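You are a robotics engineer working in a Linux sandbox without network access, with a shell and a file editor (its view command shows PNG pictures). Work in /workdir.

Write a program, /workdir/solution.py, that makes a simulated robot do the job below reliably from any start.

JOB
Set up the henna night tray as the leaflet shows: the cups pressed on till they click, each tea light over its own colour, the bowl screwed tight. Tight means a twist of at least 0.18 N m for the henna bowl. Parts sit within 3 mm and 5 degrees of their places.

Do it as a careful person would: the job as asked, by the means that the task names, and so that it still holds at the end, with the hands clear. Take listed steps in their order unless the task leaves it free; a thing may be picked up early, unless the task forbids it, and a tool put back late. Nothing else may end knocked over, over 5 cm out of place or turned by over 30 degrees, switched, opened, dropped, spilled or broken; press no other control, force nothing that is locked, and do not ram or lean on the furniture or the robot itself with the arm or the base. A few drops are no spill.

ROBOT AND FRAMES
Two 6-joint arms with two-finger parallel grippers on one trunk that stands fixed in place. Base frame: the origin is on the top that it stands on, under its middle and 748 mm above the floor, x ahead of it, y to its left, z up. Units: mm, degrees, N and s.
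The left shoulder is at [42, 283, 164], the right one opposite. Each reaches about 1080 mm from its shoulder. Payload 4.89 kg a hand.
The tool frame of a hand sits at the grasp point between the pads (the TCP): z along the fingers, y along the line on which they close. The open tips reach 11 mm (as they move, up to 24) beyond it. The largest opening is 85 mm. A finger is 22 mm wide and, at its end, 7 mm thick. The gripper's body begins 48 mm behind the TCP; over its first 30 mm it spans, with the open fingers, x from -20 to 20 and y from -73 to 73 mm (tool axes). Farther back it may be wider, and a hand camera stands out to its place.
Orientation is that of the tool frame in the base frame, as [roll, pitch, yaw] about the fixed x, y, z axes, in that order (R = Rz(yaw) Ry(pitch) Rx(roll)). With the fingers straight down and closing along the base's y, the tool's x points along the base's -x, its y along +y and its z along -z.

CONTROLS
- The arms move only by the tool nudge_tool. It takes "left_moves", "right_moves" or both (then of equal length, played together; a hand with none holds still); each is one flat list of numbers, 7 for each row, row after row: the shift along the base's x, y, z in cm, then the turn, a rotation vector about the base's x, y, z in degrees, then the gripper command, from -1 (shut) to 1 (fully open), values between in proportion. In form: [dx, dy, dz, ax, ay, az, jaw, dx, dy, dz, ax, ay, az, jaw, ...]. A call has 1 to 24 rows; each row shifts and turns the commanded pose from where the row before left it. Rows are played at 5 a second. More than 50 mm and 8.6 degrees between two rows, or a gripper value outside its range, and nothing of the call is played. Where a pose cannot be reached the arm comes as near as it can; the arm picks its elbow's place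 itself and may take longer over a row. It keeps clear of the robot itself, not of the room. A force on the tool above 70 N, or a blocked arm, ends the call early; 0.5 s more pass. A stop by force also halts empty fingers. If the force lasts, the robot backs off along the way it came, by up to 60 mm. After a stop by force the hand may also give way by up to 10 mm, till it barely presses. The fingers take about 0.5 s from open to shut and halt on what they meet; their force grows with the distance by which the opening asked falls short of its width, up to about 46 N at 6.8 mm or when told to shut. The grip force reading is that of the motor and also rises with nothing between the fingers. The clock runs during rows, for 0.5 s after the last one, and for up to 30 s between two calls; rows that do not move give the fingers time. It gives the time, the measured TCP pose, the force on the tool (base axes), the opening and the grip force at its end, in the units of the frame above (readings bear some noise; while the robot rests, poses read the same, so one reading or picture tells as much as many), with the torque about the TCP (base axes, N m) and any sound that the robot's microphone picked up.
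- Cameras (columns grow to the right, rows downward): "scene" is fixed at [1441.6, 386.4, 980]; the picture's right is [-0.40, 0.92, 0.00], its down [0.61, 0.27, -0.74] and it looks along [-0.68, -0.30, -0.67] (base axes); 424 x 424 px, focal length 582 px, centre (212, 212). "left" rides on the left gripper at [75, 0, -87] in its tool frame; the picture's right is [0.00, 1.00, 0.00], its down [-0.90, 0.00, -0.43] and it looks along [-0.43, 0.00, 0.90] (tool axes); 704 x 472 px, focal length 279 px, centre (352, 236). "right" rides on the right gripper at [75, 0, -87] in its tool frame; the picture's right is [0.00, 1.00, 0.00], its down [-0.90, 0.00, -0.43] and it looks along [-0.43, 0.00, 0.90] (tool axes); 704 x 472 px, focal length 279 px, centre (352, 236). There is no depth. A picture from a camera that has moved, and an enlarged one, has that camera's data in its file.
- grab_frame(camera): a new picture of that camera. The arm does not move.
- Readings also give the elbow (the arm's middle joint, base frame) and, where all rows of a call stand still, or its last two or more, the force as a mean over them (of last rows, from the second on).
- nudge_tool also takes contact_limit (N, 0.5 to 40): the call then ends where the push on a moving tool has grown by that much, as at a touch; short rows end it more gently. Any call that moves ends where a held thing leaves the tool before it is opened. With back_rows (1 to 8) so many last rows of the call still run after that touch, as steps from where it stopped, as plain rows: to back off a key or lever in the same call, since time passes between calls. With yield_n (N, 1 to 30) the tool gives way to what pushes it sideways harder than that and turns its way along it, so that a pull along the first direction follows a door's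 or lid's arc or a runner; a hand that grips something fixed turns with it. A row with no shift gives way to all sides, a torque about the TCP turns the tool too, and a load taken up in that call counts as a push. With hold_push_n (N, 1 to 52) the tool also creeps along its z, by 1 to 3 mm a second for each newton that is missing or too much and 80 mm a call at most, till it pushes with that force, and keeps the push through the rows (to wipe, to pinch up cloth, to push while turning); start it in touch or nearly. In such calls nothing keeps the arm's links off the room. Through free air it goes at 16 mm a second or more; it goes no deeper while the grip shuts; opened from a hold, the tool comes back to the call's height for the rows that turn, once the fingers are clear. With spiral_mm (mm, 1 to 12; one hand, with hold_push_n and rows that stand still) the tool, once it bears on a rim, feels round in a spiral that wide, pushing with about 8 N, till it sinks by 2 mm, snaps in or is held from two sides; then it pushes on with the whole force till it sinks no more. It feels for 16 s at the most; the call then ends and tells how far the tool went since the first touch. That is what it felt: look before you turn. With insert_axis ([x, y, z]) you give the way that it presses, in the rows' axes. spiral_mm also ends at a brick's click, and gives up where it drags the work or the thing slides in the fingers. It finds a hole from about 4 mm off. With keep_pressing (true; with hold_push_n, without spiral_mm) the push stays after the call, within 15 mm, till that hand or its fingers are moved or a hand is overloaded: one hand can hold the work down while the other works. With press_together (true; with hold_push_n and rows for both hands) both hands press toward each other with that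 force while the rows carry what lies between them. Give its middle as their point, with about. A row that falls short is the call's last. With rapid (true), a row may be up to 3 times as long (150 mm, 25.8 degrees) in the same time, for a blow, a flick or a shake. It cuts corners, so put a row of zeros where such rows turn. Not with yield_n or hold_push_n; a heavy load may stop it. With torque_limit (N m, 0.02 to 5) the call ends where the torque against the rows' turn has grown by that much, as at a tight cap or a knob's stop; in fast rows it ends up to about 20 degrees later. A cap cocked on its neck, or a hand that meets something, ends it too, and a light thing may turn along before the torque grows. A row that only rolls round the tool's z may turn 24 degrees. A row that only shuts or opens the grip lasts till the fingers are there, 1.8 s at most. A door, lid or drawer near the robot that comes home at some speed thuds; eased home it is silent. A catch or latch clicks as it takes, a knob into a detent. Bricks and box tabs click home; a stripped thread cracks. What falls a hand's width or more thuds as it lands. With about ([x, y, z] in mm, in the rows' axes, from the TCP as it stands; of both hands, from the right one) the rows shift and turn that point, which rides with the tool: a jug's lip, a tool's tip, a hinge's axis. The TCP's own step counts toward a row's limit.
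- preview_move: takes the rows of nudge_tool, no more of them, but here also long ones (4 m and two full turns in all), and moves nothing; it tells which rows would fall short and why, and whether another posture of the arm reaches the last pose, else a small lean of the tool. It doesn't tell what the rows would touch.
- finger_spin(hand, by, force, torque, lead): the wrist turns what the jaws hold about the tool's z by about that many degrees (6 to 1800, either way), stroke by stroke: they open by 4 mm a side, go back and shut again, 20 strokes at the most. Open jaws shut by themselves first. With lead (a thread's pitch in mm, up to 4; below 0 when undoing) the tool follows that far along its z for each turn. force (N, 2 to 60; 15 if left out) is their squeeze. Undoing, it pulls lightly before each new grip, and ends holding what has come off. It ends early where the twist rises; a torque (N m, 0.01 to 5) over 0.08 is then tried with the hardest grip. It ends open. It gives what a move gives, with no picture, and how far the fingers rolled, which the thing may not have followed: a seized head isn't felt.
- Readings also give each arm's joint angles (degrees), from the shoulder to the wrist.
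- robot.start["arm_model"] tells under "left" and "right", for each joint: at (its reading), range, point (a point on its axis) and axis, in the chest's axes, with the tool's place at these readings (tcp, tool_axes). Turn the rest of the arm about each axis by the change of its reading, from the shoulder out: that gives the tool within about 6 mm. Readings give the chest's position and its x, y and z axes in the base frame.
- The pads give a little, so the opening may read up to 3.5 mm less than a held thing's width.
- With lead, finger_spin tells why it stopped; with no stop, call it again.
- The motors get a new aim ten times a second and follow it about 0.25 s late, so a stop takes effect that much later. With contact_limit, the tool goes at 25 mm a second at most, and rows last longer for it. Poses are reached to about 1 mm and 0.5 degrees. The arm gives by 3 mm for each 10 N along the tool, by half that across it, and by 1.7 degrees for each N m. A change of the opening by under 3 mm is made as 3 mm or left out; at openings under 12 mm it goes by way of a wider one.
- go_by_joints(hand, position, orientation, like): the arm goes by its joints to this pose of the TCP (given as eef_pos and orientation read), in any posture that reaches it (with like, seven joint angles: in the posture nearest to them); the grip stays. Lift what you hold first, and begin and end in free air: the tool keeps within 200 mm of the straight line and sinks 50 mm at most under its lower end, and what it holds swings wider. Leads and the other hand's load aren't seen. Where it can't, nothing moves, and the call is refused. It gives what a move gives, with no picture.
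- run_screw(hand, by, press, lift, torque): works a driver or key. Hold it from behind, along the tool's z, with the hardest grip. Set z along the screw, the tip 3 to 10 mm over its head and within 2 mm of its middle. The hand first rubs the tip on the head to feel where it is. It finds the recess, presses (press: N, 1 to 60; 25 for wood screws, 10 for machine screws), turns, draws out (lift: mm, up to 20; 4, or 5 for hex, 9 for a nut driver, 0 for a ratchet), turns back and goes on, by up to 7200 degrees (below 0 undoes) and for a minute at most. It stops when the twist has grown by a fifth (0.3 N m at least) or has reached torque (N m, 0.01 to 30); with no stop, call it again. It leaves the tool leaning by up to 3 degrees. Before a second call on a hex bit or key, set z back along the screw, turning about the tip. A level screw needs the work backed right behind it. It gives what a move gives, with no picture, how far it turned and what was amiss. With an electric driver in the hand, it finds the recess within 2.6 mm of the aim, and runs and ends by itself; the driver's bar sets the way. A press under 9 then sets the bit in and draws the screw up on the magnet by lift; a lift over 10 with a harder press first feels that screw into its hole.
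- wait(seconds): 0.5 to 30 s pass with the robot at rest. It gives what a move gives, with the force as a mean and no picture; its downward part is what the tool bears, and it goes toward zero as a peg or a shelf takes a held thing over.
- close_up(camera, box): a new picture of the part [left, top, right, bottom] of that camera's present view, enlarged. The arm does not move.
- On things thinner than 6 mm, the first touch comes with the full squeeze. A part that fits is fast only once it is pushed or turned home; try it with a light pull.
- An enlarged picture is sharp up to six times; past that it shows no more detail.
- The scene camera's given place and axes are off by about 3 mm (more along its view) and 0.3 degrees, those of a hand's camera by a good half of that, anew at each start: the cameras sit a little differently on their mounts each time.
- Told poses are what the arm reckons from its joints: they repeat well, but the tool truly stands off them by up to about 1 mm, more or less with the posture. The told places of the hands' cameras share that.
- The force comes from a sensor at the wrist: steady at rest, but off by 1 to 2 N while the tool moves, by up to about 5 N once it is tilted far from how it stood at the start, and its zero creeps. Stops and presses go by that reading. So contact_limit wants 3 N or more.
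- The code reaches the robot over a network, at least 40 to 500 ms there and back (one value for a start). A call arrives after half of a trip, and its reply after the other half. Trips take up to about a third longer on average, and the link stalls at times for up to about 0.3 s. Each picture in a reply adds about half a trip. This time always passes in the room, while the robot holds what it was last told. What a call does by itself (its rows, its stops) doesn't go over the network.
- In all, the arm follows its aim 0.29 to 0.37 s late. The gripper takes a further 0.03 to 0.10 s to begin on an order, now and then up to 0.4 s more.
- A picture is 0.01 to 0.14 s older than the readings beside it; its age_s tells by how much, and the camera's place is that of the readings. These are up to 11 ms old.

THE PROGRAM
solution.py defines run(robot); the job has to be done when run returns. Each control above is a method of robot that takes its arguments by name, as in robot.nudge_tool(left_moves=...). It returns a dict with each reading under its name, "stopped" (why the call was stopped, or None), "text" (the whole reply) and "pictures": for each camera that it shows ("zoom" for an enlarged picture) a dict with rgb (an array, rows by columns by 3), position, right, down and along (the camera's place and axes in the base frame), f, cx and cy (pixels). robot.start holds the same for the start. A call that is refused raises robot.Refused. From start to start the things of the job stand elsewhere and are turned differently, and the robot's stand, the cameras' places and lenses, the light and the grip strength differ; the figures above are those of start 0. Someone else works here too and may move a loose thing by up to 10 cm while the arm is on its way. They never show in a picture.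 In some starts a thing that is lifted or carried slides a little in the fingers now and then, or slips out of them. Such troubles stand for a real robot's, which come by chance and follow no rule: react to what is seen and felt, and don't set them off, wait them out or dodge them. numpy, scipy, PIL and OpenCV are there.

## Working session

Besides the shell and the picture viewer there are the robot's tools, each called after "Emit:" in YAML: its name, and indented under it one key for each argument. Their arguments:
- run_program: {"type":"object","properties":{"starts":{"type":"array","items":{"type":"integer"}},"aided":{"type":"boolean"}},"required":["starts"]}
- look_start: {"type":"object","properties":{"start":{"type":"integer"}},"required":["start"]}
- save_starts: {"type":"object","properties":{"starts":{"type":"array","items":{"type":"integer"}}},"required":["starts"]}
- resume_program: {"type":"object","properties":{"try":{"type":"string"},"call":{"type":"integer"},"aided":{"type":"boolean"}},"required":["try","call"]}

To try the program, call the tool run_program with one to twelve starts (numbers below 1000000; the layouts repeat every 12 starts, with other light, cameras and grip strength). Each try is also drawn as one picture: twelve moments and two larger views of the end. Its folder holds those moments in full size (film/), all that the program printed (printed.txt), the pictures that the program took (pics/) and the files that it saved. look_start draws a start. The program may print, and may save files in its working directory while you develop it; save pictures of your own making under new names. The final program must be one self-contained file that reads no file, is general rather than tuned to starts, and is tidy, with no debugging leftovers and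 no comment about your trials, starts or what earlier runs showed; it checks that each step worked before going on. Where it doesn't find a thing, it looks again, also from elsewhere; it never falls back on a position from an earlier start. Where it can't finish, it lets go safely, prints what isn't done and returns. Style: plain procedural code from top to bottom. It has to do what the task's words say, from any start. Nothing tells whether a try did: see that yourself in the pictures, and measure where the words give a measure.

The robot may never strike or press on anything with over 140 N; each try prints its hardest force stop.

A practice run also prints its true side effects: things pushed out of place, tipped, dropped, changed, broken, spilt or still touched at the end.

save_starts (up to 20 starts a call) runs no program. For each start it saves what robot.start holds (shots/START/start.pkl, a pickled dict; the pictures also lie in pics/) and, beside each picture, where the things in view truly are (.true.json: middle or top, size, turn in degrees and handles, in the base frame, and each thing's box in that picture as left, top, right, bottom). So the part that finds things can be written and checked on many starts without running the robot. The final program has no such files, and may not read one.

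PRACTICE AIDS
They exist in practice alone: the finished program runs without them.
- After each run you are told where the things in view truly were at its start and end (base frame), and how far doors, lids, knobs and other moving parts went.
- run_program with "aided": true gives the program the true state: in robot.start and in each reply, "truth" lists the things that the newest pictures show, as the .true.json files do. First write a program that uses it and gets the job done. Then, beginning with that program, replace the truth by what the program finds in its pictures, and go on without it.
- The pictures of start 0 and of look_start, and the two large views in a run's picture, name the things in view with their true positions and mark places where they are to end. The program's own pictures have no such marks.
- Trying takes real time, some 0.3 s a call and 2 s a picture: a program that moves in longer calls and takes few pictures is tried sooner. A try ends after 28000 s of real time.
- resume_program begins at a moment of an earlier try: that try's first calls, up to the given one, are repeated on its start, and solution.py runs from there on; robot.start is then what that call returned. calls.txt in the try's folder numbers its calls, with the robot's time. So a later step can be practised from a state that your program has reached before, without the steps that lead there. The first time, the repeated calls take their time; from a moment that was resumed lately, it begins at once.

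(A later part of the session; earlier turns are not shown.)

Emit:
run_program:
  starts: [108,109,110,111,112,113,114,115,116,117,118,119]

```text
start 108: the simulator could not run this start; take another

start 109: the program ran to its end; ended at 837 s after 373 calls; force stops 0; side effects: none; picture: runs/034_start109/film.png
truly, at the start (base frame, mm): henna tray middle [463.0, 58.0, 39.0], turned 89.0 degrees; turned pillar middle [493.0, 428.0, 31.0], turned 88.0 degrees; cone carrier middle [558.0, 310.0, 9.0], turned 118.0 degrees; domed lid middle [586.0, -155.0, 19.0], turned 89.0 degrees; bridal henna cone middle [407.0, 277.0, 60.0], turned 88.0 degrees; tea light middle [458.0, -232.0, 8.0], turned 89.0 degrees; bridal henna cone middle [409.0, 327.0, 60.0], turned 88.0 degrees; tea light middle [547.0, -346.0, 8.0], turned -152.0 degrees; bridal henna cone middle [411.0, 377.0, 60.0], turned 88.0 degrees; tea light middle [602.0, -237.0, 8.0], turned 154.0 degrees; bridal henna cone middle [413.0, 427.0, 60.0], turned 88.0 degrees; tea light middle [514.0, -175.0, 8.0], turned 174.0 degrees; henna bowl middle [603.0, 496.0, 15.0], turned 175.0 degrees; candle cup middle [379.0, -333.0, 12.0], turned -1.0 degrees; candle cup middle [365.0, -221.0, 12.0], turned 107.0 degrees; candle cup middle [283.0, -160.0, 4.0], turned 65.0 degrees
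truly, at the end (base frame, mm): henna tray middle [461.0, 59.0, 39.0], turned 98.0 degrees; turned pillar middle [460.0, 59.0, 28.0], turned 51.0 degrees; cone carrier middle [461.0, 59.0, 68.0], turned 98.0 degrees; domed lid middle [461.0, 58.0, 130.0], turned 112.0 degrees; bridal henna cone middle [467.0, 8.0, 57.0], turned -97.0 degrees; tea light middle [540.0, 0.0, 21.0], turned 143.0 degrees; bridal henna cone middle [513.0, 66.0, 57.0], turned -174.0 degrees; tea light middle [402.0, -20.0, 21.0], turned -158.0 degrees; bridal henna cone middle [455.0, 109.0, 57.0], turned 95.0 degrees; tea light middle [381.0, 118.0, 21.0], turned 133.0 degrees; bridal henna cone middle [409.0, 51.0, 57.0], turned 139.0 degrees; tea light middle [520.0, 138.0, 21.0], turned -88.0 degrees; henna bowl middle [461.0, 59.0, 97.0], turned 87.0 degrees; candle cup middle [402.0, -20.0, 9.0], turned 23.0 degrees; candle cup middle [539.0, 1.0, 9.0], turned -140.0 degrees; candle cup middle [519.0, 138.0, 9.0], turned 13.0 degrees
Setback: the right hand did not arrive (stopped in row 4 (right hand): the held thing left the tool; the commanded pose is now the measured one).

start 110: the program ran to its end; ended at 1018 s after 437 calls; force stops 0; side effects: none; picture: runs/034_start110/film.png
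truly, at the start (base frame, mm): henna tray middle [362.0, -28.0, 37.0], turned 139.0 degrees; turned pillar middle [103.0, 259.0, 29.0], turned -47.0 degrees; cone carrier middle [222.0, 206.0, 7.0], turned 170.0 degrees; domed lid middle [571.0, -87.0, 17.0], turned -96.0 degrees; bridal henna cone middle [157.0, 66.0, 58.0], turned 140.0 degrees; tea light middle [589.0, -202.0, 6.0], turned 140.0 degrees; bridal henna cone middle [118.0, 98.0, 58.0], turned 140.0 degrees; tea light middle [744.0, -190.0, 6.0], turned 38.0 degrees; bridal henna cone middle [80.0, 130.0, 58.0], turned 140.0 degrees; tea light middle [673.0, -72.0, 6.0], turned -33.0 degrees; bridal henna cone middle [42.0, 162.0, 58.0], turned 140.0 degrees; tea light middle [529.0, -153.0, 6.0], turned 140.0 degrees; henna bowl middle [173.0, 319.0, 18.0], turned 50.0 degrees; candle cup middle [617.0, -351.0, 10.0], turned 127.0 degrees; candle cup middle [539.0, -262.0, 10.0], turned 50.0 degrees; candle cup middle [479.0, -213.0, 10.0], turned 50.0 degrees
truly, at the end (base frame, mm): henna tray middle [368.0, -29.0, 37.0], turned 141.0 degrees; turned pillar middle [367.0, -28.0, 26.0], turned -77.0 degrees; cone carrier middle [368.0, -28.0, 66.0], turned 140.0 degrees; domed lid middle [368.0, -28.0, 128.0], turned -75.0 degrees; bridal henna cone middle [409.0, -61.0, 55.0], turned 161.0 degrees; tea light middle [270.0, -38.0, 19.0], turned -94.0 degrees; bridal henna cone middle [329.0, 4.0, 55.0], turned 95.0 degrees; tea light middle [377.0, -126.0, 19.0], turned 89.0 degrees; bridal henna cone middle [400.0, 12.0, 55.0], turned -110.0 degrees; tea light middle [466.0, -20.0, 19.0], turned 63.0 degrees; bridal henna cone middle [335.0, -69.0, 55.0], turned -173.0 degrees; tea light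 middle [358.0, 69.0, 19.0], turned 70.0 degrees; henna bowl middle [368.0, -29.0, 95.0], turned 2.0 degrees; candle cup middle [377.0, -126.0, 7.0], turned 73.0 degrees; candle cup middle [358.0, 69.0, 7.0], turned 101.0 degrees; candle cup middle [465.0, -19.0, 7.0], turned 176.0 degrees
Setback: the right hand did not arrive (stopped in row 15 (right hand): the held thing left the tool; the commanded pose is now the measured one).
Setback: the tray is not seen well.

start 111: the simulator could not run this start; take another

start 112: the simulator could not run this start; take another

start 113: the simulator could not run this start; take another

start 114: the program ran to its end; ended at 841 s after 364 calls; force stops 0; side effects: none; picture: runs/034_start114/film.png
truly, at the start (base frame, mm): henna tray middle [502.0, 59.0, 42.0], turned 97.0 degrees; turned pillar middle [468.0, 419.0, 34.0], turned 94.0 degrees; cone carrier middle [608.0, 304.0, 12.0], turned 178.0 degrees; domed lid middle [638.0, -137.0, 22.0], turned -145.0 degrees; bridal henna cone middle [399.0, 259.0, 63.0], turned 94.0 degrees; tea light middle [531.0, -235.0, 11.0], turned -20.0 degrees; bridal henna cone middle [395.0, 309.0, 63.0], turned 94.0 degrees; tea light middle [464.0, -237.0, 11.0], turned -59.0 degrees; bridal henna cone middle [392.0, 359.0, 63.0], turned 94.0 degrees; tea light middle [606.0, -234.0, 11.0], turned 94.0 degrees; bridal henna cone middle [389.0, 408.0, 63.0], turned 94.0 degrees; tea light middle [520.0, -168.0, 11.0], turned -49.0 degrees; henna bowl middle [311.0, 420.0, 17.0], turned 35.0 degrees; candle cup middle [431.0, -323.0, 15.0], turned 4.0 degrees; candle cup middle [392.0, -251.0, 15.0], turned -180.0 degrees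; candle cup middle [366.0, -174.0, 11.0], turned -25.0 degrees
truly, at the end (base frame, mm): henna tray middle [502.0, 58.0, 42.0], turned 96.0 degrees; turned pillar middle [502.0, 58.0, 31.0], turned 56.0 degrees; cone carrier middle [502.0, 57.0, 71.0], turned -173.0 degrees; domed lid middle [502.0, 58.0, 133.0], turned -124.0 degrees; bridal henna cone middle [509.0, 7.0, 60.0], turned 115.0 degrees; tea light middle [425.0, 119.0, 24.0], turned -59.0 degrees; bridal henna cone middle [555.0, 64.0, 60.0], turned -170.0 degrees; tea light middle [440.0, -19.0, 24.0], turned -113.0 degrees; bridal henna cone middle [495.0, 108.0, 60.0], turned -80.0 degrees; tea light middle [578.0, -3.0, 24.0], turned -155.0 degrees; bridal henna cone middle [450.0, 51.0, 60.0], turned 175.0 degrees; tea light middle [564.0, 134.0, 24.0], turned 31.0 degrees; henna bowl middle [502.0, 58.0, 100.0], turned -87.0 degrees; candle cup middle [425.0, 119.0, 12.0], turned 55.0 degrees; candle cup middle [563.0, 134.0, 12.0], turned -84.0 degrees; candle cup middle [578.0, -3.0, 12.0], turned 24.0 degrees

start 115: the program ran to its end; ended at 851 s after 371 calls; force stops 0; side effects: none; picture: runs/034_start115/film.png
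truly, at the start (base frame, mm): henna tray middle [341.0, 43.0, 39.0], turned 48.0 degrees; turned pillar middle [603.0, 307.0, 31.0], turned 48.0 degrees; cone carrier middle [631.0, 148.0, 9.0], turned 159.0 degrees; domed lid middle [302.0, -182.0, 19.0], turned -114.0 degrees; bridal henna cone middle [440.0, 244.0, 60.0], turned 48.0 degrees; tea light middle [173.0, -229.0, 8.0], turned 150.0 degrees; bridal henna cone middle [474.0, 281.0, 60.0], turned 48.0 degrees; tea light middle [186.0, -362.0, 8.0], turned -58.0 degrees; bridal henna cone middle [507.0, 319.0, 60.0], turned 48.0 degrees; tea light middle [264.0, -257.0, 8.0], turned -160.0 degrees; bridal henna cone middle [540.0, 356.0, 60.0], turned 48.0 degrees; tea light middle [229.0, -146.0, 8.0], turned 23.0 degrees; henna bowl middle [697.0, 266.0, 20.0], turned 55.0 degrees; candle cup middle [49.0, -189.0, 12.0], turned -42.0 degrees; candle cup middle [68.0, -103.0, 12.0], turned 128.0 degrees; candle cup middle [124.0, -20.0, 9.0], turned -149.0 degrees
truly, at the end (base frame, mm): henna tray middle [341.0, 41.0, 39.0], turned 48.0 degrees; turned pillar middle [341.0, 41.0, 28.0], turned 69.0 degrees; cone carrier middle [341.0, 42.0, 68.0], turned 138.0 degrees; domed lid middle [341.0, 41.0, 130.0], turned -97.0 degrees; bridal henna cone middle [374.0, 80.0, 57.0], turned -109.0 degrees; tea light middle [346.0, -57.0, 21.0], turned -102.0 degrees; bridal henna cone middle [303.0, 78.0, 57.0], turned -39.0 degrees; tea light middle [439.0, 46.0, 21.0], turned 4.0 degrees; bridal henna cone middle [306.0, 2.0, 57.0], turned 51.0 degrees; tea light middle [336.0, 139.0, 21.0], turned -171.0 degrees; bridal henna cone middle [378.0, 7.0, 57.0], turned 166.0 degrees; tea light middle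 [243.0, 37.0, 21.0], turned -40.0 degrees; henna bowl middle [341.0, 41.0, 97.0], turned 44.0 degrees; candle cup middle [345.0, -57.0, 9.0], turned 80.0 degrees; candle cup middle [243.0, 37.0, 9.0], turned 56.0 degrees; candle cup middle [336.0, 139.0, 9.0], turned -163.0 degrees

start 116: the simulator could not run this start; take another

start 117: the program ran to its end; ended at 816 s after 351 calls; force stops 0; side effects: none; picture: runs/034_start117/film.png
truly, at the start (base frame, mm): henna tray middle [384.0, 23.0, 40.0], turned 44.0 degrees; turned pillar middle [653.0, 253.0, 32.0], turned 67.0 degrees; cone carrier middle [618.0, 122.0, 10.0], turned -29.0 degrees; domed lid middle [292.0, -212.0, 20.0], turned 36.0 degrees; bridal henna cone middle [467.0, 239.0, 61.0], turned 45.0 degrees; tea light middle [176.0, -169.0, 9.0], turned 3.0 degrees; bridal henna cone middle [502.0, 274.0, 61.0], turned 45.0 degrees; tea light middle [121.0, -308.0, 9.0], turned 139.0 degrees; bridal henna cone middle [538.0, 309.0, 61.0], turned 45.0 degrees; tea light middle [209.0, -218.0, 9.0], turned 119.0 degrees; bridal henna cone middle [573.0, 344.0, 61.0], turned 45.0 degrees; tea light middle [280.0, -134.0, 9.0], turned -70.0 degrees; henna bowl middle [747.0, 188.0, 21.0], turned 51.0 degrees; candle cup middle [45.0, -139.0, 13.0], turned -54.0 degrees; candle cup middle [108.0, -93.0, 13.0], turned -54.0 degrees; candle cup middle [165.0, -19.0, 13.0], turned -50.0 degrees
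truly, at the end (base frame, mm): henna tray middle [381.0, 24.0, 40.0], turned 43.0 degrees; turned pillar middle [382.0, 25.0, 29.0], turned 35.0 degrees; cone carrier middle [381.0, 24.0, 69.0], turned -47.0 degrees; domed lid middle [382.0, 24.0, 131.0], turned 65.0 degrees; bridal henna cone middle [420.0, 60.0, 58.0], turned -137.0 degrees; tea light middle [384.0, 122.0, 23.0], turned 106.0 degrees; bridal henna cone middle [347.0, 61.0, 58.0], turned 103.0 degrees; tea light middle [479.0, 21.0, 23.0], turned -133.0 degrees; bridal henna cone middle [342.0, -13.0, 58.0], turned 57.0 degrees; tea light middle [378.0, -73.0, 23.0], turned -138.0 degrees; bridal henna cone middle [416.0, -15.0, 58.0], turned 87.0 degrees; tea light middle [283.0, 28.0, 23.0], turned -87.0 degrees; henna bowl middle [381.0, 24.0, 98.0], turned -4.0 degrees; candle cup middle [479.0, 21.0, 11.0], turned -116.0 degrees; candle cup middle [283.0, 28.0, 11.0], turned -131.0 degrees; candle cup middle [384.0, 122.0, 11.0], turned -52.0 degrees
Setback: the pillar is no longer where it was.

start 118: the program ran to its end; ended at 870 s after 337 calls; force stops 0; side effects: none; picture: runs/034_start118/film.png
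truly, at the start (base frame, mm): henna tray middle [531.0, -22.0, 42.0], turned 86.0 degrees; turned pillar middle [544.0, 341.0, 34.0], turned 86.0 degrees; cone carrier middle [605.0, 221.0, 12.0], turned 116.0 degrees; domed lid middle [604.0, -216.0, 22.0], turned 78.0 degrees; bridal henna cone middle [452.0, 192.0, 63.0], turned 86.0 degrees; tea light middle [504.0, -306.0, 11.0], turned -128.0 degrees; bridal henna cone middle [456.0, 242.0, 63.0], turned 86.0 degrees; tea light middle [597.0, -413.0, 11.0], turned 26.0 degrees; bridal henna cone middle [460.0, 292.0, 63.0], turned 86.0 degrees; tea light middle [627.0, -333.0, 11.0], turned -57.0 degrees; bridal henna cone middle [464.0, 342.0, 63.0], turned 86.0 degrees; tea light middle [522.0, -224.0, 11.0], turned 29.0 degrees; henna bowl middle [714.0, 388.0, 18.0], turned -43.0 degrees; candle cup middle [402.0, -388.0, 15.0], turned -4.0 degrees; candle cup middle [408.0, -311.0, 15.0], turned -4.0 degrees; candle cup middle [354.0, -233.0, 11.0], turned -163.0 degrees
truly, at the end (base frame, mm): henna tray middle [529.0, -20.0, 42.0], turned 84.0 degrees; turned pillar middle [529.0, -19.0, 31.0], turned 46.0 degrees; cone carrier middle [530.0, -20.0, 71.0], turned 84.0 degrees; domed lid middle [530.0, -19.0, 133.0], turned 102.0 degrees; bridal henna cone middle [535.0, 32.0, 60.0], turned 65.0 degrees; tea light middle [467.0, 56.0, 24.0], turned -13.0 degrees; bridal henna cone middle [476.0, -15.0, 60.0], turned 155.0 degrees; tea light middle [606.0, 42.0, 24.0], turned 125.0 degrees; bridal henna cone middle [526.0, -71.0, 60.0], turned 95.0 degrees; tea light middle [591.0, -96.0, 24.0], turned 57.0 degrees; bridal henna cone middle [582.0, -26.0, 60.0], turned 157.0 degrees; tea light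 middle [453.0, -81.0, 24.0], turned -37.0 degrees; henna bowl middle [529.0, -20.0, 100.0], turned -146.0 degrees; candle cup middle [605.0, 42.0, 12.0], turned -55.0 degrees; candle cup middle [453.0, -82.0, 12.0], turned 80.0 degrees; candle cup middle [467.0, 56.0, 12.0], turned -125.0 degrees

start 119: the program ran to its end; ended at 843 s after 374 calls; force stops 0; side effects: none; picture: runs/034_start119/film.png
truly, at the start (base frame, mm): henna tray middle [352.0, -62.0, 42.0], turned 134.0 degrees; turned pillar middle [74.0, 191.0, 35.0], turned 138.0 degrees; cone carrier middle [206.0, 167.0, 13.0], turned 168.0 degrees; domed lid middle [589.0, -89.0, 23.0], turned -129.0 degrees; bridal henna cone middle [136.0, 28.0, 64.0], turned 138.0 degrees; tea light middle [575.0, -254.0, 12.0], turned -14.0 degrees; bridal henna cone middle [99.0, 62.0, 64.0], turned 138.0 degrees; tea light middle [735.0, -223.0, 12.0], turned 46.0 degrees; bridal henna cone middle [61.0, 95.0, 64.0], turned 138.0 degrees; tea light middle [637.0, -155.0, 12.0], turned -112.0 degrees; bridal henna cone middle [24.0, 128.0, 64.0], turned 138.0 degrees; tea light middle [491.0, -185.0, 12.0], turned -40.0 degrees; henna bowl middle [160.0, 281.0, 24.0], turned 48.0 degrees; candle cup middle [575.0, -390.0, 16.0], turned 25.0 degrees; candle cup middle [500.0, -320.0, 16.0], turned 123.0 degrees; candle cup middle [408.0, -294.0, 13.0], turned 7.0 degrees
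truly, at the end (base frame, mm): henna tray middle [350.0, -63.0, 42.0], turned 134.0 degrees; turned pillar middle [349.0, -62.0, 31.0], turned 96.0 degrees; cone carrier middle [350.0, -62.0, 71.0], turned 134.0 degrees; domed lid middle [350.0, -62.0, 133.0], turned -115.0 degrees; bridal henna cone middle [386.0, -101.0, 61.0], turned -73.0 degrees; tea light middle [252.0, -61.0, 25.0], turned 119.0 degrees; bridal henna cone middle [387.0, -26.0, 61.0], turned -133.0 degrees; tea light middle [347.0, -161.0, 25.0], turned 90.0 degrees; bridal henna cone middle [312.0, -25.0, 61.0], turned 122.0 degrees; tea light middle [448.0, -65.0, 25.0], turned 142.0 degrees; bridal henna cone middle [313.0, -97.0, 61.0], turned -163.0 degrees; tea light middle [351.0, 35.0, 25.0], turned -56.0 degrees; henna bowl middle [350.0, -63.0, 100.0], turned -12.0 degrees; candle cup middle [348.0, -161.0, 13.0], turned 104.0 degrees; candle cup middle [351.0, 35.0, 13.0], turned 62.0 degrees; candle cup middle [448.0, -65.0, 13.0], turned 169.0 degrees
```

```bash
cd /workdir && cat src/64_move.py
```

```text
# ---------------------------------------------------------------- moving

class Setback(Exception):
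    """A step went otherwise than planned."""


def command(control, **arguments):
    try:
        reply = getattr(JOB["robot"], control)(**arguments)
    except JOB["robot"].Refused as refusal:
        raise Setback(f"{control} was refused: {refusal}") from refusal
    if "left_eef_pos" in reply:
        JOB["reading"] = reply
    return reply


def reading(hand, name):
    return np.array(JOB["reading"][f"{hand}_{name}"], float)


def tool_pose(hand):
    pose = shift(*reading(hand, "eef_pos"))
    pose[:3, :3] = Rotation.from_euler("xyz", reading(hand, "orientation"), degrees=True).as_matrix()
    return pose


def joints_now(hand):
    return np.delete(reading(hand, "joint angles"), 2)


def held_by(hand):
    return next((p for p in JOB["parts"] if p["state"] == "held" and p["hand"] == hand), None)


def rows_for(hand, poses):
    jaw = JOB["jaw"][hand] / 42.5 - 1
    steps = [difference(a, b) / (10, 10, 10, 1, 1, 1) for a, b in zip([JOB["aim"][hand], *poses], poses)]
    return {f"{hand}_moves": [float(number) for step in steps for number in (*step, jaw)]}


def play(hand, poses, **options):
    """Leads the tool through the poses, a row each, and keeps track of the commanded pose."""
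    for first in range(0, len(poses), 24):
        batch = poses[first:first + 24]
        reply = command("nudge_tool", **rows_for(hand, batch), **options)
        miss = difference(batch[-1], tool_pose(hand))
        if not reply["stopped"] and np.linalg.norm(reading(hand, "contact_force")) > 4:
            JOB["aim"][hand] = batch[-1]
        elif reply["stopped"] or np.abs(miss).max() > 2.5:
            JOB["aim"][hand] = tool_pose(hand)
        else:
            JOB["aim"][hand] = nudged(batch[-1], 0.3 * miss, batch[-1][:3, 3])
        if reply["stopped"] or np.abs(miss).max() > 8:
            break
    return reply


def glide(hand, goal, step=20.0, **options):
    """Moves the tool in a straight line, by step mm a row at most."""
    start = JOB["aim"][hand]
    way = difference(start, goal)
    count = int(max(np.linalg.norm(way[:3]) / step, np.linalg.norm(way[3:]) / 6)) + 1
    return play(hand, [nudged(start, way * (k + 1) / count, start[:3, 3]) for k in range(count)], **options)


def set_jaw(hand, width):
    JOB["jaw"][hand] = float(np.clip(width, 0, 85))
    return play(hand, [JOB["aim"][hand]])


def leg(hand, start, goal, straight):
    """Closely spaced poses to the goal, led by the joints or with the TCP on a straight line."""
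    first, last = joints_for(hand, start, 4), joints_for(hand, goal)
    if first is None or last is None:
        return None
    shares = np.linspace(0, 1, 9)
    for _ in range(2):
        poses = [link_frames(hand, first + share * (last - first))[3] for share in shares]
        if straight:
            poses = [placed(start[:3, 3] + share * (goal - start)[:3, 3], pose)
                     for share, pose in zip(shares, poses)]
        if len(shares) == 9:
            steps = np.array([difference(a, b) for a, b in zip(poses, poses[1:])]).reshape(-1, 2, 3)
            shares = np.linspace(0, 1, int(8 * (np.linalg.norm(steps, axis=2) / (15, 3.8)).max()) + 2)
    return poses[1:]


def load_balls(kind, grip):
    """A held part in the tool's frame, with some room round it."""
    model = MODELS[kind]
    points = np.vstack([model["edges"][::4, :3], model["flanks"][::4, :3]])
    return np.c_[apply(grip, points), np.full(len(points), 8)]


def lifted(hand, pose, height):
    """The pose at this height, drawn toward the shoulder as far as it takes to stay in reach."""
    inward = unit((apply(MIRROR[hand], SHOULDER) - pose[:3, 3]) * (1, 1, 0))
    poses = [shift(*pull * inward) @ shift(z=height - pose[2, 3]) @ pose for pull in range(0, 120, 8)]
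    return next((pose for pose in poses if joints_for(hand, pose) is not None), poses[0])


def level_routes(hand, start, goal, lowest):
    """Ways that go up, across and down, as (corners, whether straight), the lowest first."""
    if np.linalg.norm((goal - start)[:3, 3]) < 40:
        yield [], True
    for height in np.arange(np.clip(max(start[2, 3], goal[2, 3]), lowest, 260), 600, 15):
        corners = [lifted(hand, pose, max(height, pose[2, 3])) for pose in (start, goal)]
        yield from ((corners, straight) for straight in (True, False))


def detours(hand, start, goal):
    """Ways by random corners, which stray farther and farther."""
    random = np.random.default_rng(0)
    joints, change = joints_for(hand, start, 4), joints_for(hand, goal) - joints_for(hand, start, 4)
    for scope in np.linspace(0.2, 1, 200):
        first, last = (shift(*random.normal(0, 15 * scope, 2), random.uniform(0, 200 * scope))
                       @ pose @ shift(z=-random.uniform(0, 60 * scope))
                       if pose[2, 3] < 400 else pose for pose in (start, goal))
        shares = 0.5 + random.uniform(-0.6, 0.6, 3).repeat((1, 4, 1))
        middle = link_frames(hand, joints + shares * change + random.normal(0, 12 * scope, 6))[3]
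        yield [first, shift(z=random.uniform(0, 150 * scope)) @ middle, last], False


def find_path(room, hand, start, goal, width, load=None):
    """The legs of a clear way from start to goal, with a wide margin if it can be had, or None."""
    def is_clear(pose, margin, enough):
        least = min(spare - 1 + max(0, np.linalg.norm((pose - end)[:3, 3]) - 60) / 25
                    for end, spare in ends)
        margin = min(margin, *(apart(pose[:3, 3], end[:3, 3]) / 2 for end, _ in ends))
        return clearance(room, hand, pose, width, load, margin) >= min(enough, least)

    ends = [(end, max(clearance(room, hand, end, width, load), -15)) for end in (start, goal)]
    if ends[1][1] < -3 or joints_for(hand, start, 4) is None:
        return None
    level = list(level_routes(hand, start, goal, JOB["table"] + (130 if load is None else 0)))
    for *demands, routes in ((16, 6, level), (8, 6, level), (8, 6, detours(hand, start, goal)),
                             (0, 6, level), (4, 2, level), (4, 2, detours(hand, start, goal))):
        for corners, straight in routes:
            legs, stops = [], [start, *corners, goal]
            for a, b in zip(stops, stops[1:]):
                if np.abs(difference(a, b)).max() > 0.01:
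                    legs.append(leg(hand, a, b, straight or a is start or b is goal))
                    if legs[-1] is None or not all(is_clear(pose, *demands) for pose in legs[-1]):
                        break
            else:
                return legs
    return None


def travel(hand, goal):
    """Takes the tool, with what it holds, to the goal by a clear way."""
    part = held_by(hand)
    load = load_balls(part["kind"], part["grip"]) if part else None
    width = max(float(reading(hand, "width")), JOB["jaw"][hand])
    legs = find_path(surroundings(hand), hand, JOB["aim"][hand], goal, width, load)
    if legs is None:
        JOB["barred"][hand].append(goal)
        raise Setback(f"no clear way for the {hand} hand")
    poses = [JOB["aim"][hand]]
    for points in legs:
        for pose, following in zip(points, points[1:]):
            step = np.linalg.norm(difference(poses[-1], following).reshape(2, 3), axis=1)
            if step[0] > (32 if part else 48) or step[1] > 8.3:
                poses.append(pose)
        poses += [points[-1]] * 2
    reply = play(hand, poses[1:] or [goal])
    if reply["stopped"] or np.abs(difference(goal, tool_pose(hand))).max() > 4:
        if not reply["stopped"]:
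            nearest = np.argmin([np.linalg.norm(difference(pose, tool_pose(hand))) for pose in poses])
            JOB["barred"][hand] += poses[nearest + 1:][:1]
        raise Setback(f"the {hand} hand did not arrive ({reply['stopped'] or 'out of reach'})")


def rest_joints(hand):
    """The arm stretched upward, its shoulder turned from the mats as far as the leaflet allows."""
    room, now = surroundings(hand), joints_now(hand)[0]
    best, home = (-np.inf, now), packed(leaflet_blocks(JOB.get("leaflet home", JOB["leaflet"])).values())
    for step in (-5, 5):
        for pan in np.arange(now, 100 if step > 0 else -145, step):
            upper = arm_balls(hand, (pan, -10, 30, 20, 90, 0), 0)[1]
            if block_gap(room, upper) < 8 and pan != now:
                break
            shoulder = apply(link_frames(hand, (pan, 0, 0, 0, 0, 0))[0], (0, 150, 0))
            away = min([380] + [apart(shoulder, mat[0][:3, 3]) for mat in JOB["mats"]])
            spare = min(block_gap(room, upper), block_gap(home, upper), 20)
            best = max(best, (away + 2 * spare - 0.2 * abs(pan - 20), pan))
    return np.array([best[1], -10, 30, 20, 90, 0])


def park(hand):
    rest = link_frames(hand, rest_joints(hand))[3]
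    if np.linalg.norm((rest - JOB["aim"][hand])[:3, 3]) > 30:
        travel(hand, rest)


def raise_hand(hand, swing):
    """Lifts the hand over all on the table by the forearm alone, and turns it about its axis."""
    pan, lift, bend, _, _, roll = joints_now(hand)
    bend = np.clip(60 - lift, 25, bend)
    glide(hand, link_frames(hand, (pan, lift, bend, lift + bend, 90, roll + swing))[3], 40)
```

View /workdir/runs/034_start109/film.png

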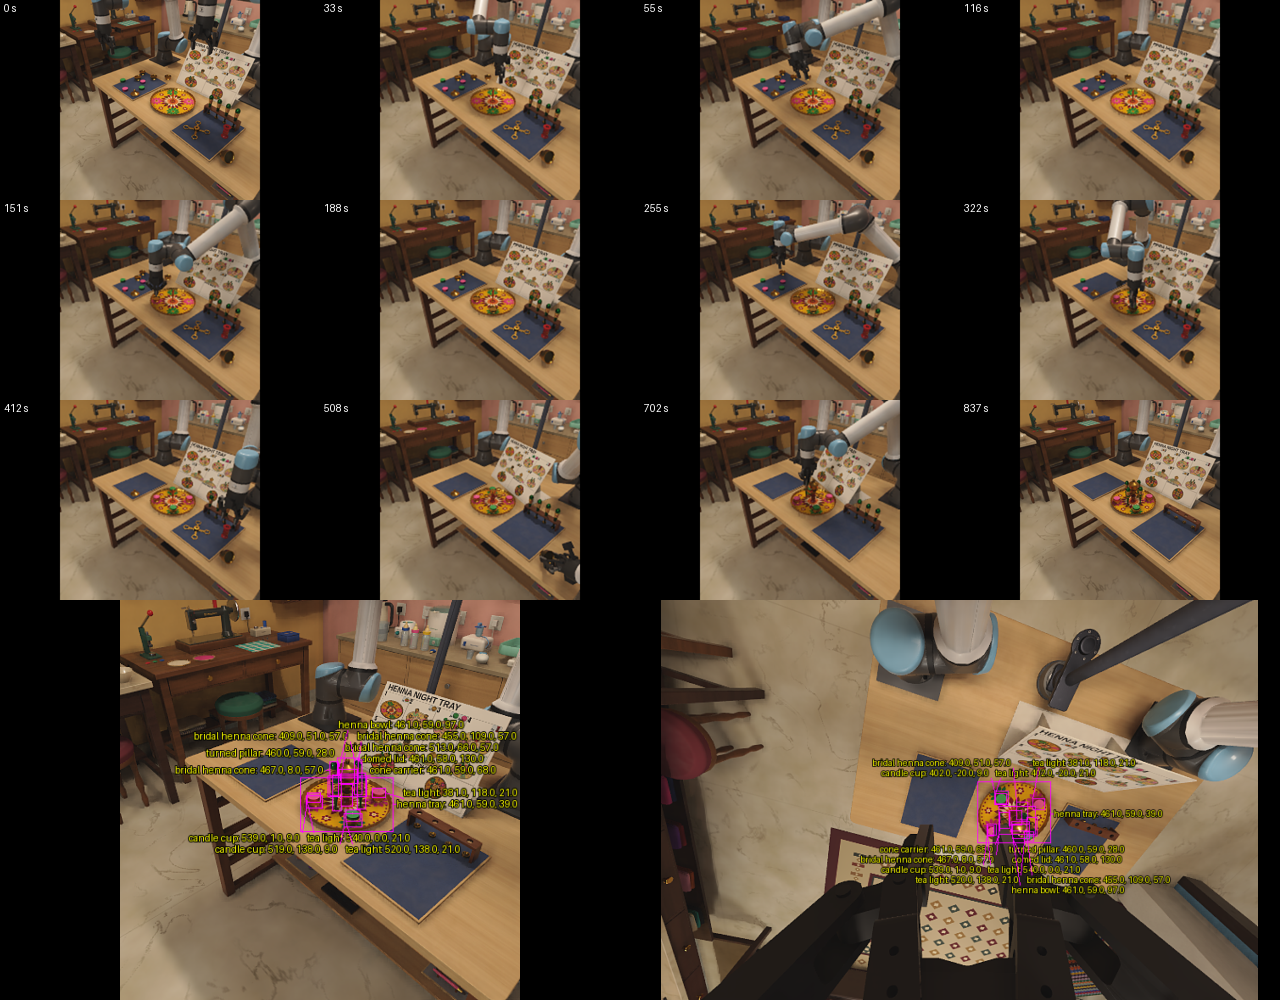

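```bash
cd /workdir && cat sm; ls runs/034_start109; for s in 109 110 114 115 117 118 119; do echo $s $(grep -ci "snap\|click" runs/034_start$s/calls.txt); done; head -c 600 runs/034_start109/calls.txt; cat src/80_handle.py
```

```text
#!/bin/bash
# sm RUN : one-glance summary of each try
for d in /workdir/runs/$(printf %03d $1)_start*; do echo "== $(basename $d) $(tail -1 $d/calls.txt)"; grep -E '!!|> make_room|> put_down|> set_aside|END|thud|crack|out of reach|blocked|Error' $d/log.txt | sed -E 's/ [0-9]+s r[0-9]+\]/]/; s/Setback//; s/, /,/g' | cut -c1-${2:-170} | head -${3:-14}; done
calls.txt
film
film.png
pics
printed.txt
solution.py
109 0
110 0
114 0
115 0
117 0
118 0
119 0
1 1.7 s nudge_tool
2 3.8 s nudge_tool
3 3.9 s grab_frame
4 4.1 s grab_frame
5 4.3 s grab_frame
6 16.6 s nudge_tool
7 20.4 s nudge_tool
8 20.5 s grab_frame
9 24.4 s nudge_tool
10 24.5 s grab_frame
11 28.6 s nudge_tool
12 28.8 s grab_frame
13 32.7 s nudge_tool
14 32.8 s grab_frame
15 39.1 s nudge_tool
16 40.2 s nudge_tool
17 40.3 s close_up
18 40.8 s grab_frame
19 46.5 s nudge_tool
20 46.7 s grab_frame
21 50.5 s nudge_tool
22 50.6 s grab_frame
23 54.6 s nudge_tool
24 54.8 s grab_frame
25 58.7 s nudge_tool
26 58.8 s grab_frame
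27 65.0 s nudge_tool
28 65.2 s close_up
29 69.0 s nudge_tool
30 69.2 s

# ---------------------------------------------------------------- picking up and putting down

# The ways to hold each kind, the usual one first: the part's width there, the height, how far
# the finger tips go past that, and the least and the most that the tool may lean from the axis.
HOLDS = {"cup": [(48.5, 19, 6, 0, 108), (32, 1, 5, 120, 168)],
         "light": [(38, 11.5, 3.5, 0, 96), (38, 14, 3, 0, 0)],
         "pillar": [(33, 60, 9, 0, 108), (26, 31, 6, 60, 108), (33, 2, 6, 60, 120)],
         "carrier": [(28, 12, 5.5, 0, 24)],
         "bowl": [(55, 31, 7, 0, 168), (32, 1, 6, 72, 168)],
         "lid": [(15, 28, 4.5, 0, 24), (57, 6.5, 5, 24, 132)],
         "cone": [(23, 103, 8, 0, 108), (23, 103, 3, 36, 108), (21, 85, 3, 48, 108), (17, 60, 3, 60, 120),
                  (13, 42, 2, 84, 132), (11, 30, 1.5, 84, 132)]}
SQUEEZE = {"light": 4, "cone": 3.5}     # the fingers close by no more than this on the soft kinds
PLAY = 18                               # by this much the open fingers are wider than the part
# The tilts at which each kind may be put down, the best first.
LANDINGS = {"cup": (0, 25, 60, 85), "light": (0, 25, 50), "pillar": (0, 90), "carrier": (0,),
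            "bowl": (0, 61, 85), "lid": (0, 25, 50), "cone": (85, 45)}


def grip_for(hold, yaw, lean=0):
    """A part's pose in the tool's frame, when the tool leans from its axis about the line of closing."""
    width, height, depth, _, _ = hold
    tool = pointing_down((0, 0, height), yaw) @ turn(y=lean) @ shift(z=depth - tip_reach(width))
    return np.linalg.inv(tool)


def hold_of(kind, grip):
    """The part's width and the height at which it is held in this grip."""
    return min(HOLDS[kind], key=lambda hold: np.linalg.norm(apply(grip, hold[1] * UP) - 17 * UP))[:2]


def width_in(kind, grip):
    return hold_of(kind, grip)[0]


def spare_room(room, hand, kind, pose, grip, rises=(0, 45), play=PLAY):
    """The least clearance of the hand at a part with this pose, shut and open, and above it."""
    tool, width = pose @ np.linalg.inv(grip), width_in(kind, grip)
    spare = clearance(room, hand, tool, width)
    if spare < 0:
        return spare
    return min(spare, *(clearance(room, hand, shift(z=rise) @ tool, width + play) for rise in rises))


def rooms_round(part):
    return {hand: surroundings(hand, part, rest_joints(OTHER[hand])) for hand in HANDS}


def strain(hand, tool):
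    """A measure of how awkward this pose is for the arm."""
    pan, _, bend, _, _, roll = joints_for(hand, tool)
    rolling = abs(roll - joints_now(hand)[5])
    return abs(bend - 100) / 30 + abs(pan - 20) / 90 + (roll / 170) ** 4 + rolling / 400


def outwardness(tool, point):
    """1 if the hand's camera sees this point from outside the tray, -1 if across its middle."""
    return unit((tool @ HAND_CAMERA)[:2, 3] - point[:2]) @ unit(point[:2] - JOB["tray"][:2, 3])


def is_on_tray(point):
    return apart(point, JOB["tray"][:3, 3]) < TRAY_RADIUS


def best_seat(room, hand, kind, place, grip):
    """The best turn of a place about its axis for a part in this grip: (cost, turned place)."""
    options = [(np.inf, place)]
    for yaw in range(0, 360, 90 if kind == "carrier" else 15):
        pose = JOB["tray"] @ place @ turn(z=yaw)
        spare = spare_room(room, hand, kind, pose @ shift(z=7), grip, (0, ENTRY[kind] / 3, ENTRY[kind] + 30))
        if spare > 0:
            tool = pose @ np.linalg.inv(grip)
            outward = outwardness(tool, pose[:3, 3])
            sight = {"cone": 8 * (1 - outward), "cup": outward ** 2, "light": outward ** 2}.get(kind, 0)
            options.append((strain(hand, tool) + 4 / (1 + spare) + sight, place @ turn(z=yaw)))
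    return ranked(options)[0]


def grasps_for(part, most=168, least_spare=0):
    """The hands, grips and leans with which a part can be taken, the best first."""
    kind, rooms, centre = part["kind"], rooms_round(part), centre_of(part["kind"], part["pose"])
    rises = (0, 45, 75) if shape_of(kind, part["pose"]) == "cone head" else (0, 45)
    yaws = range(0, 360, 45 if kind == "carrier" else 15)      # the carrier's hub has flats
    for lean in range(0, most + 1, 12):
        options, holds = [], [hold for hold in HOLDS[kind] if hold[3] <= lean <= hold[4]]
        for hold, hand, yaw, side in itertools.product(holds, HANDS, yaws, (1, -1) if lean else (1,)):
            grip = grip_for(hold, yaw, side * lean)
            spare = spare_room(rooms[hand], hand, kind, part["pose"], grip, rises, part["play"])
            if spare > least_spare:
                tool = part["pose"] @ np.linalg.inv(grip)
                cost = strain(hand, tool) + 8 / (1 + spare) + 5 * abs(tool[2, 1]) - tool[2, 0]
                cost += holds.index(hold) + 3 * (kind == "carrier" and yaw % 90 > 0)
                cost += 2 * is_on_tray(centre) * max(0, -outwardness(tool, centre))
                options.append((cost, hand, grip))
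        for _, hand, grip in ranked(options):
            yield hand, grip, lean


def distinct(kind, grasps):
    """Of grasps that differ only by the turn of a round part, the first."""
    seen = set()
    for hand, grip, lean in grasps:
        traits = hand, lean, grip[0, 2] > 0.01, hold_of(kind, grip)
        if kind == "carrier" or traits not in seen:
            seen.add(traits)
            yield hand, grip, lean


def direct_grasp(part, place, more_lean=0, least_spare=0):
    """A hand and a grip with which the part can go straight to its place, or None."""
    kind, rooms = part["kind"], rooms_round(part)
    grasps = distinct(kind, grasps_for(part, 60 * (kind == "cone") + more_lean, least_spare))
    return next(((hand, grip) for hand, grip, _ in grasps
                 if best_seat(rooms[hand], hand, kind, place, grip)[0] < np.inf), None)


def free_spots(part):
    """Spots on the mats with room for this part, the nearest first."""
    room = surroundings("left", part)
    reach = {"carrier": 67, "cone": 60}.get(part["kind"], MODELS[part["kind"]]["radius"])
    spots = [apply(pose, spot + (0, 0, MAT / 2)) for pose, half_length, half_width, _, _ in JOB["mats"]
             for spot in square_grid(150, 12) if (np.abs(spot[:2]) + 35 < (half_length, half_width)).all()]
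    probe = np.vstack([circle_edge(radius, 12, spacing=10)[:, :3] for radius in np.arange(reach + 6, 0, -14)])
    spots = [spot for spot in spots if block_gap(room, np.c_[spot + probe, np.full(len(probe), 11)]) > 0]
    return sorted(spots, key=lambda spot: apart(spot, part["pose"][:3, 3]))


def landings(part, hand, grip, tilt):
    """The poses at this tilt in which a part in this grip can be put down, the nearest first."""
    kind, room, spots = part["kind"], rooms_round(part)[hand], free_spots(part)
    for spot in spots[::1 + len(spots) // 40]:
        poses = [shift(*spot) @ turn(z=yaw) @ resting_pose(kind, tilt) @ turn(z=half - bearing(grip[1]))
                 for yaw in range(0, 360, 30) for half in ((90, -90) if tilt else (0,))]
        spares = [spare_room(room, hand, kind, pose, grip) for pose in poses]
        options = [(strain(hand, pose @ np.linalg.inv(grip)) + 4 / spare, pose)
                   for pose, spare in zip(poses, spares) if spare > 0]
        yield from [pose for _, pose in ranked(options)[:6 if tilt else 1]]


def interim_pose(part, place, hand, grip, lean):
    """Where a part in this grip can be put down so that it is easier to take, or None."""
    kind, now = part["kind"], part["pose"]
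    for tilt in (tilt for tilt in LANDINGS[kind] if tilt < tilt_of(now) + 12):
        for pose in itertools.islice(landings(part, hand, grip, tilt), 45):
            part["pose"] = pose
            if tilt == 0 or kind == "cone":
                better = direct_grasp(part, place, least_spare=3 * (tilt == 0))
            else:
                better = next(grasps_for(part, min(lean - 12, 48)), None)
            part["pose"] = now
            if better:
                return pose
    return None


def choose_grasp(parts, place):
    """The first of the parts that can be taken, a hand and a grip for it, and a pose to put it
    down at first if that grip won't do. Where it is cramped, the fingers open less widely."""
    for play, part in itertools.product((PLAY, PLAY / 2), parts):
        part["play"] = play
        direct = direct_grasp(part, place) or make_room(part) and direct_grasp(part, place)
        if direct:
            return part, *direct, None
        for hand, grip, lean in distinct(part["kind"], grasps_for(part)):
            interim = interim_pose(part, place, hand, grip, lean)
            if interim is not None:
                return part, hand, grip, interim
        direct = direct_grasp(part, place, 36)
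        if direct:
            return part, *direct, None
    raise Setback(f"the {parts[0]['kind']} cannot be taken where it lies")


def ground_near(point):
    """The height of the tray's floor, a mat or the table, whichever the point is likely to be on."""
    grounds = (FLOOR,) if is_on_tray(point) else (0, MAT)
    return JOB["table"] + min(grounds, key=lambda ground: abs(JOB["table"] + ground - point[2]))


def measure(part, hand, height):
    """Finds a loose part's pose anew from close by; gives how far off it was at this height."""
    kind, before = part["kind"], part["pose"]
    shape, hold = shape_of(kind, before), apply(before, height * UP)
    view = look(hand, hold, {"carrier": 75, "cone": 90}.get(shape, 48))
    likely = likely_poses(kind, [shift(-hold[0], -hold[1]) @ before], [view], hold, 45, part)
    near = [pose for _, pose in likely[:3] if apart(pose[:3, 3], before[:3, 3]) < 22]
    if tilt_of(before) > 6:
        near += [nudged(before, np.r_[0, 0, rise, 5 * heading(angle)], hold)
                 for rise in (-3, 0, 3) for angle in range(0, 360, 60)]
    pose, _ = best_of(settle(kind, pose, [view]) for pose in [before, *near])
    ground, sight, reaches = ground_near(pose[:3, 3]), hold - view["eye"][:3, 3], (1.5, 1, 0.7, 0.5, 0.5)
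    if tilt_of(pose) < 4 and abs(pose[2, 3] - ground) < 4 and kind != "cone":
        feet = pose[:3, 3] + np.outer((1, 0.5), sight * (ground - pose[2, 3]) / sight[2])
        upright = turn(z=bearing(pose[:3, 0]))
        on_ground, halfway = (fit(shape, shift(*foot) @ upright, [view], ON_TABLE, reaches) for foot in feet)
        pose, borne = halfway if halfway[1] > on_ground[1] + 0.1 else on_ground
    else:
        pose, borne = fit(shape, pose, [view], (2, 2, 1, 1, 1, 3), reaches)
    if borne < 0.45 or part["colour"] and colour_share(kind, pose, [view], part["colour"]) < 0.2:
        forget(part)
        JOB["refuted"].append(centre_of(kind, before))
        JOB["barred"][hand].append(JOB["aim"][hand])
        raise Setback(f"the {kind} is no longer where it was")
    part["pose"] = pose
    return np.linalg.norm(apply(pose, height * UP) - hold)


def feel_to(hand, goal, force=5.0, step=5.0):
    """Moves the tool gently toward the goal; tells whether it touched something on the way."""
    stopped = glide(hand, goal, step, contact_limit=force)["stopped"]
    check_hold(hand)
    return bool(stopped)


def has_lost(hand):
    """Whether the fingers' opening tells that their part is gone; it is then taken as missing."""
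    part = held_by(hand)
    if part is None:
        return False
    if 1 - SQUEEZE.get(part["kind"], 5) < reading(hand, "width") - width_in(part["kind"], part["grip"]) < 4:
        return False
    part["pose"] = tool_pose(hand) @ part["grip"]
    forget(part)
    return True


def check_hold(hand):
    if has_lost(hand):
        raise Setback("the part is not in the fingers")


def draw_out(part):
    """Draws a part that has just been lifted from under whatever is above it."""
    def room_along(way):
        steps = [way / 2] + [way + rise * UP for rise in range(0, 61, 15)]
        spares = [clearance(room, hand, shift(*step) @ start, JOB["jaw"][hand], load) for step in steps]
        return np.minimum(spares, 2).sum() - np.linalg.norm(way) / 30

    hand = part["hand"]
    room, start, load = surroundings(hand), JOB["aim"][hand], load_balls(part["kind"], part["grip"])
    ways = [reach * heading(angle) + rise * UP for reach in (0, 25, 50, 75) for rise in (0, 12, 24)
            for angle in range(0, 360, 15 if reach else 360)]
    feel_to(hand, shift(*max(ways, key=room_along)) @ start)


def pick(part, hand, grip):
    """Takes a part up, looking at it from above and again with the fingers round it."""
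    kind = part["kind"]
    width, height = hold_of(kind, grip)
    park(OTHER[hand])
    JOB["jaw"][hand] = width + part["play"]
    for _ in range(3):
        travel(hand, shift(z=45) @ part["pose"] @ np.linalg.inv(grip))
        if measure(part, hand, height) < 4:
            break
    for _ in range(3):
        if feel_to(hand, part["pose"] @ np.linalg.inv(grip)):
            JOB["barred"][hand].append(part["pose"] @ np.linalg.inv(grip))
            raise Setback(f"the fingers met something on their way to the {kind}")
        if measure(part, hand, height) < 1.2:
            break
    pose = part["pose"]
    part.update(state="held", hand=hand, grip=np.linalg.inv(tool_pose(hand)) @ pose)
    set_jaw(hand, width - SQUEEZE.get(kind, width))
    check_hold(hand)
    stands_in = tilt_of(pose) < 35 and (kind == "cone" or apart(pose[:3, 3], JOB["tray"][:3, 3]) < 10)
    way = pose[:3, 2] if stands_in and kind == "cone" and tilt_of(pose) > 6 else UP
    glide(hand, shift(*way * max(14, stands_in * (ENTRY[kind] + 5))) @ JOB["aim"][hand], 12)
    check_hold(hand)
    if not stands_in and is_on_tray(centre_of(kind, pose)):
        draw_out(part)


def let_go(hand, state, rise=40):
    """Opens the fingers and lifts them off the part."""
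    part = held_by(hand)
    part.update(state=state, pose=tool_pose(hand) @ part["grip"])
    set_jaw(hand, width_in(part["kind"], part["grip"]) + PLAY)
    glide(hand, shift(z=rise) @ JOB["aim"][hand], 12)


def fit_closely(kind, start, view):
    """A fit from a pose close by; a short part's tilt is changed only if that is clearly better."""
    level = fit(kind, start, [view], (2, 2, 2, 1e-3, 1e-3, 3), CLOSE)
    free = fit(kind, start, [view], (2, 2, 2, 2, 2, 3), CLOSE)
    return free if kind.startswith("cone") or free[1] > level[1] + 0.1 else level


def measure_grip(part, view):
    """Finds anew how a held part sits in the fingers."""
    kind, tool = part["kind"], tool_pose(part["hand"])
    pose, best = tool @ part["grip"], (None, 0.0)
    hold = apply(pose, hold_of(kind, part["grip"])[1] * UP)
    slips = itertools.product((0, 3, -3, 6, -6), (0, 3, -3, 6), (0, 5, -5, 12, -12))
    for slide, sink, swing in sorted(slips, key=np.linalg.norm):
        start = nudged(pose, np.r_[tool[:3, :3] @ (slide, 0, sink), swing * tool[:3, 1]], hold)
        best = best_of([best, fit_closely(kind, start, view)])
        if best[1] > 0.7:
            break
    if best[1] < 0.4:
        raise Setback(f"the {kind} is not seen well in the fingers")
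    part["grip"] = np.linalg.inv(tool) @ best[0]


def put_down(part, pose):
    """Sets a held part down on a mat; if it will tip from that pose, it has to be found anew."""
    hand = part["hand"]
    travel(hand, shift(z=25) @ pose @ np.linalg.inv(part["grip"]))
    if not feel_to(hand, shift(z=5) @ pose @ np.linalg.inv(part["grip"]), 4):
        feel_to(hand, shift(z=-6) @ pose @ np.linalg.inv(part["grip"]), 3, 1.5)
    let_go(hand, "loose")
    if round(tilt_of(pose)) not in RESTING[part["kind"]][:3]:
        forget(part)


def set_aside(part):
    """Puts a held part down on the nearest free spot, as upright as its grip allows."""
    for tilt in LANDINGS[part["kind"]]:
        for pose in landings(part, part["hand"], part["grip"], tilt):
            put_down(part, pose)
            return
    raise Setback(f"no room to put the {part['kind']} down")


def fetch(kind, colour, place):
    """Gets a part of this kind into a hand, in a grip in which it can go to its place."""
    for part in filter(None, map(held_by, HANDS)):
        return part
    for _ in range(4):
        seek(kind)
        parts = [part for part in JOB["parts"]
                 if part["kind"] == kind and colour in (None, part["colour"]) and part["state"] == "loose"]
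        if not parts:
            raise Setback(f"no {kind} was found")
        parts.sort(key=lambda part: apart(part["pose"][:3, 3], (JOB["tray"] @ place)[:3, 3]))
        part, hand, grip, interim = choose_grasp(parts, place)
        pick(part, hand, grip)
        if interim is None:
            return part
        put_down(part, interim)
    raise Setback(f"no good grip on the {kind} was found")
```

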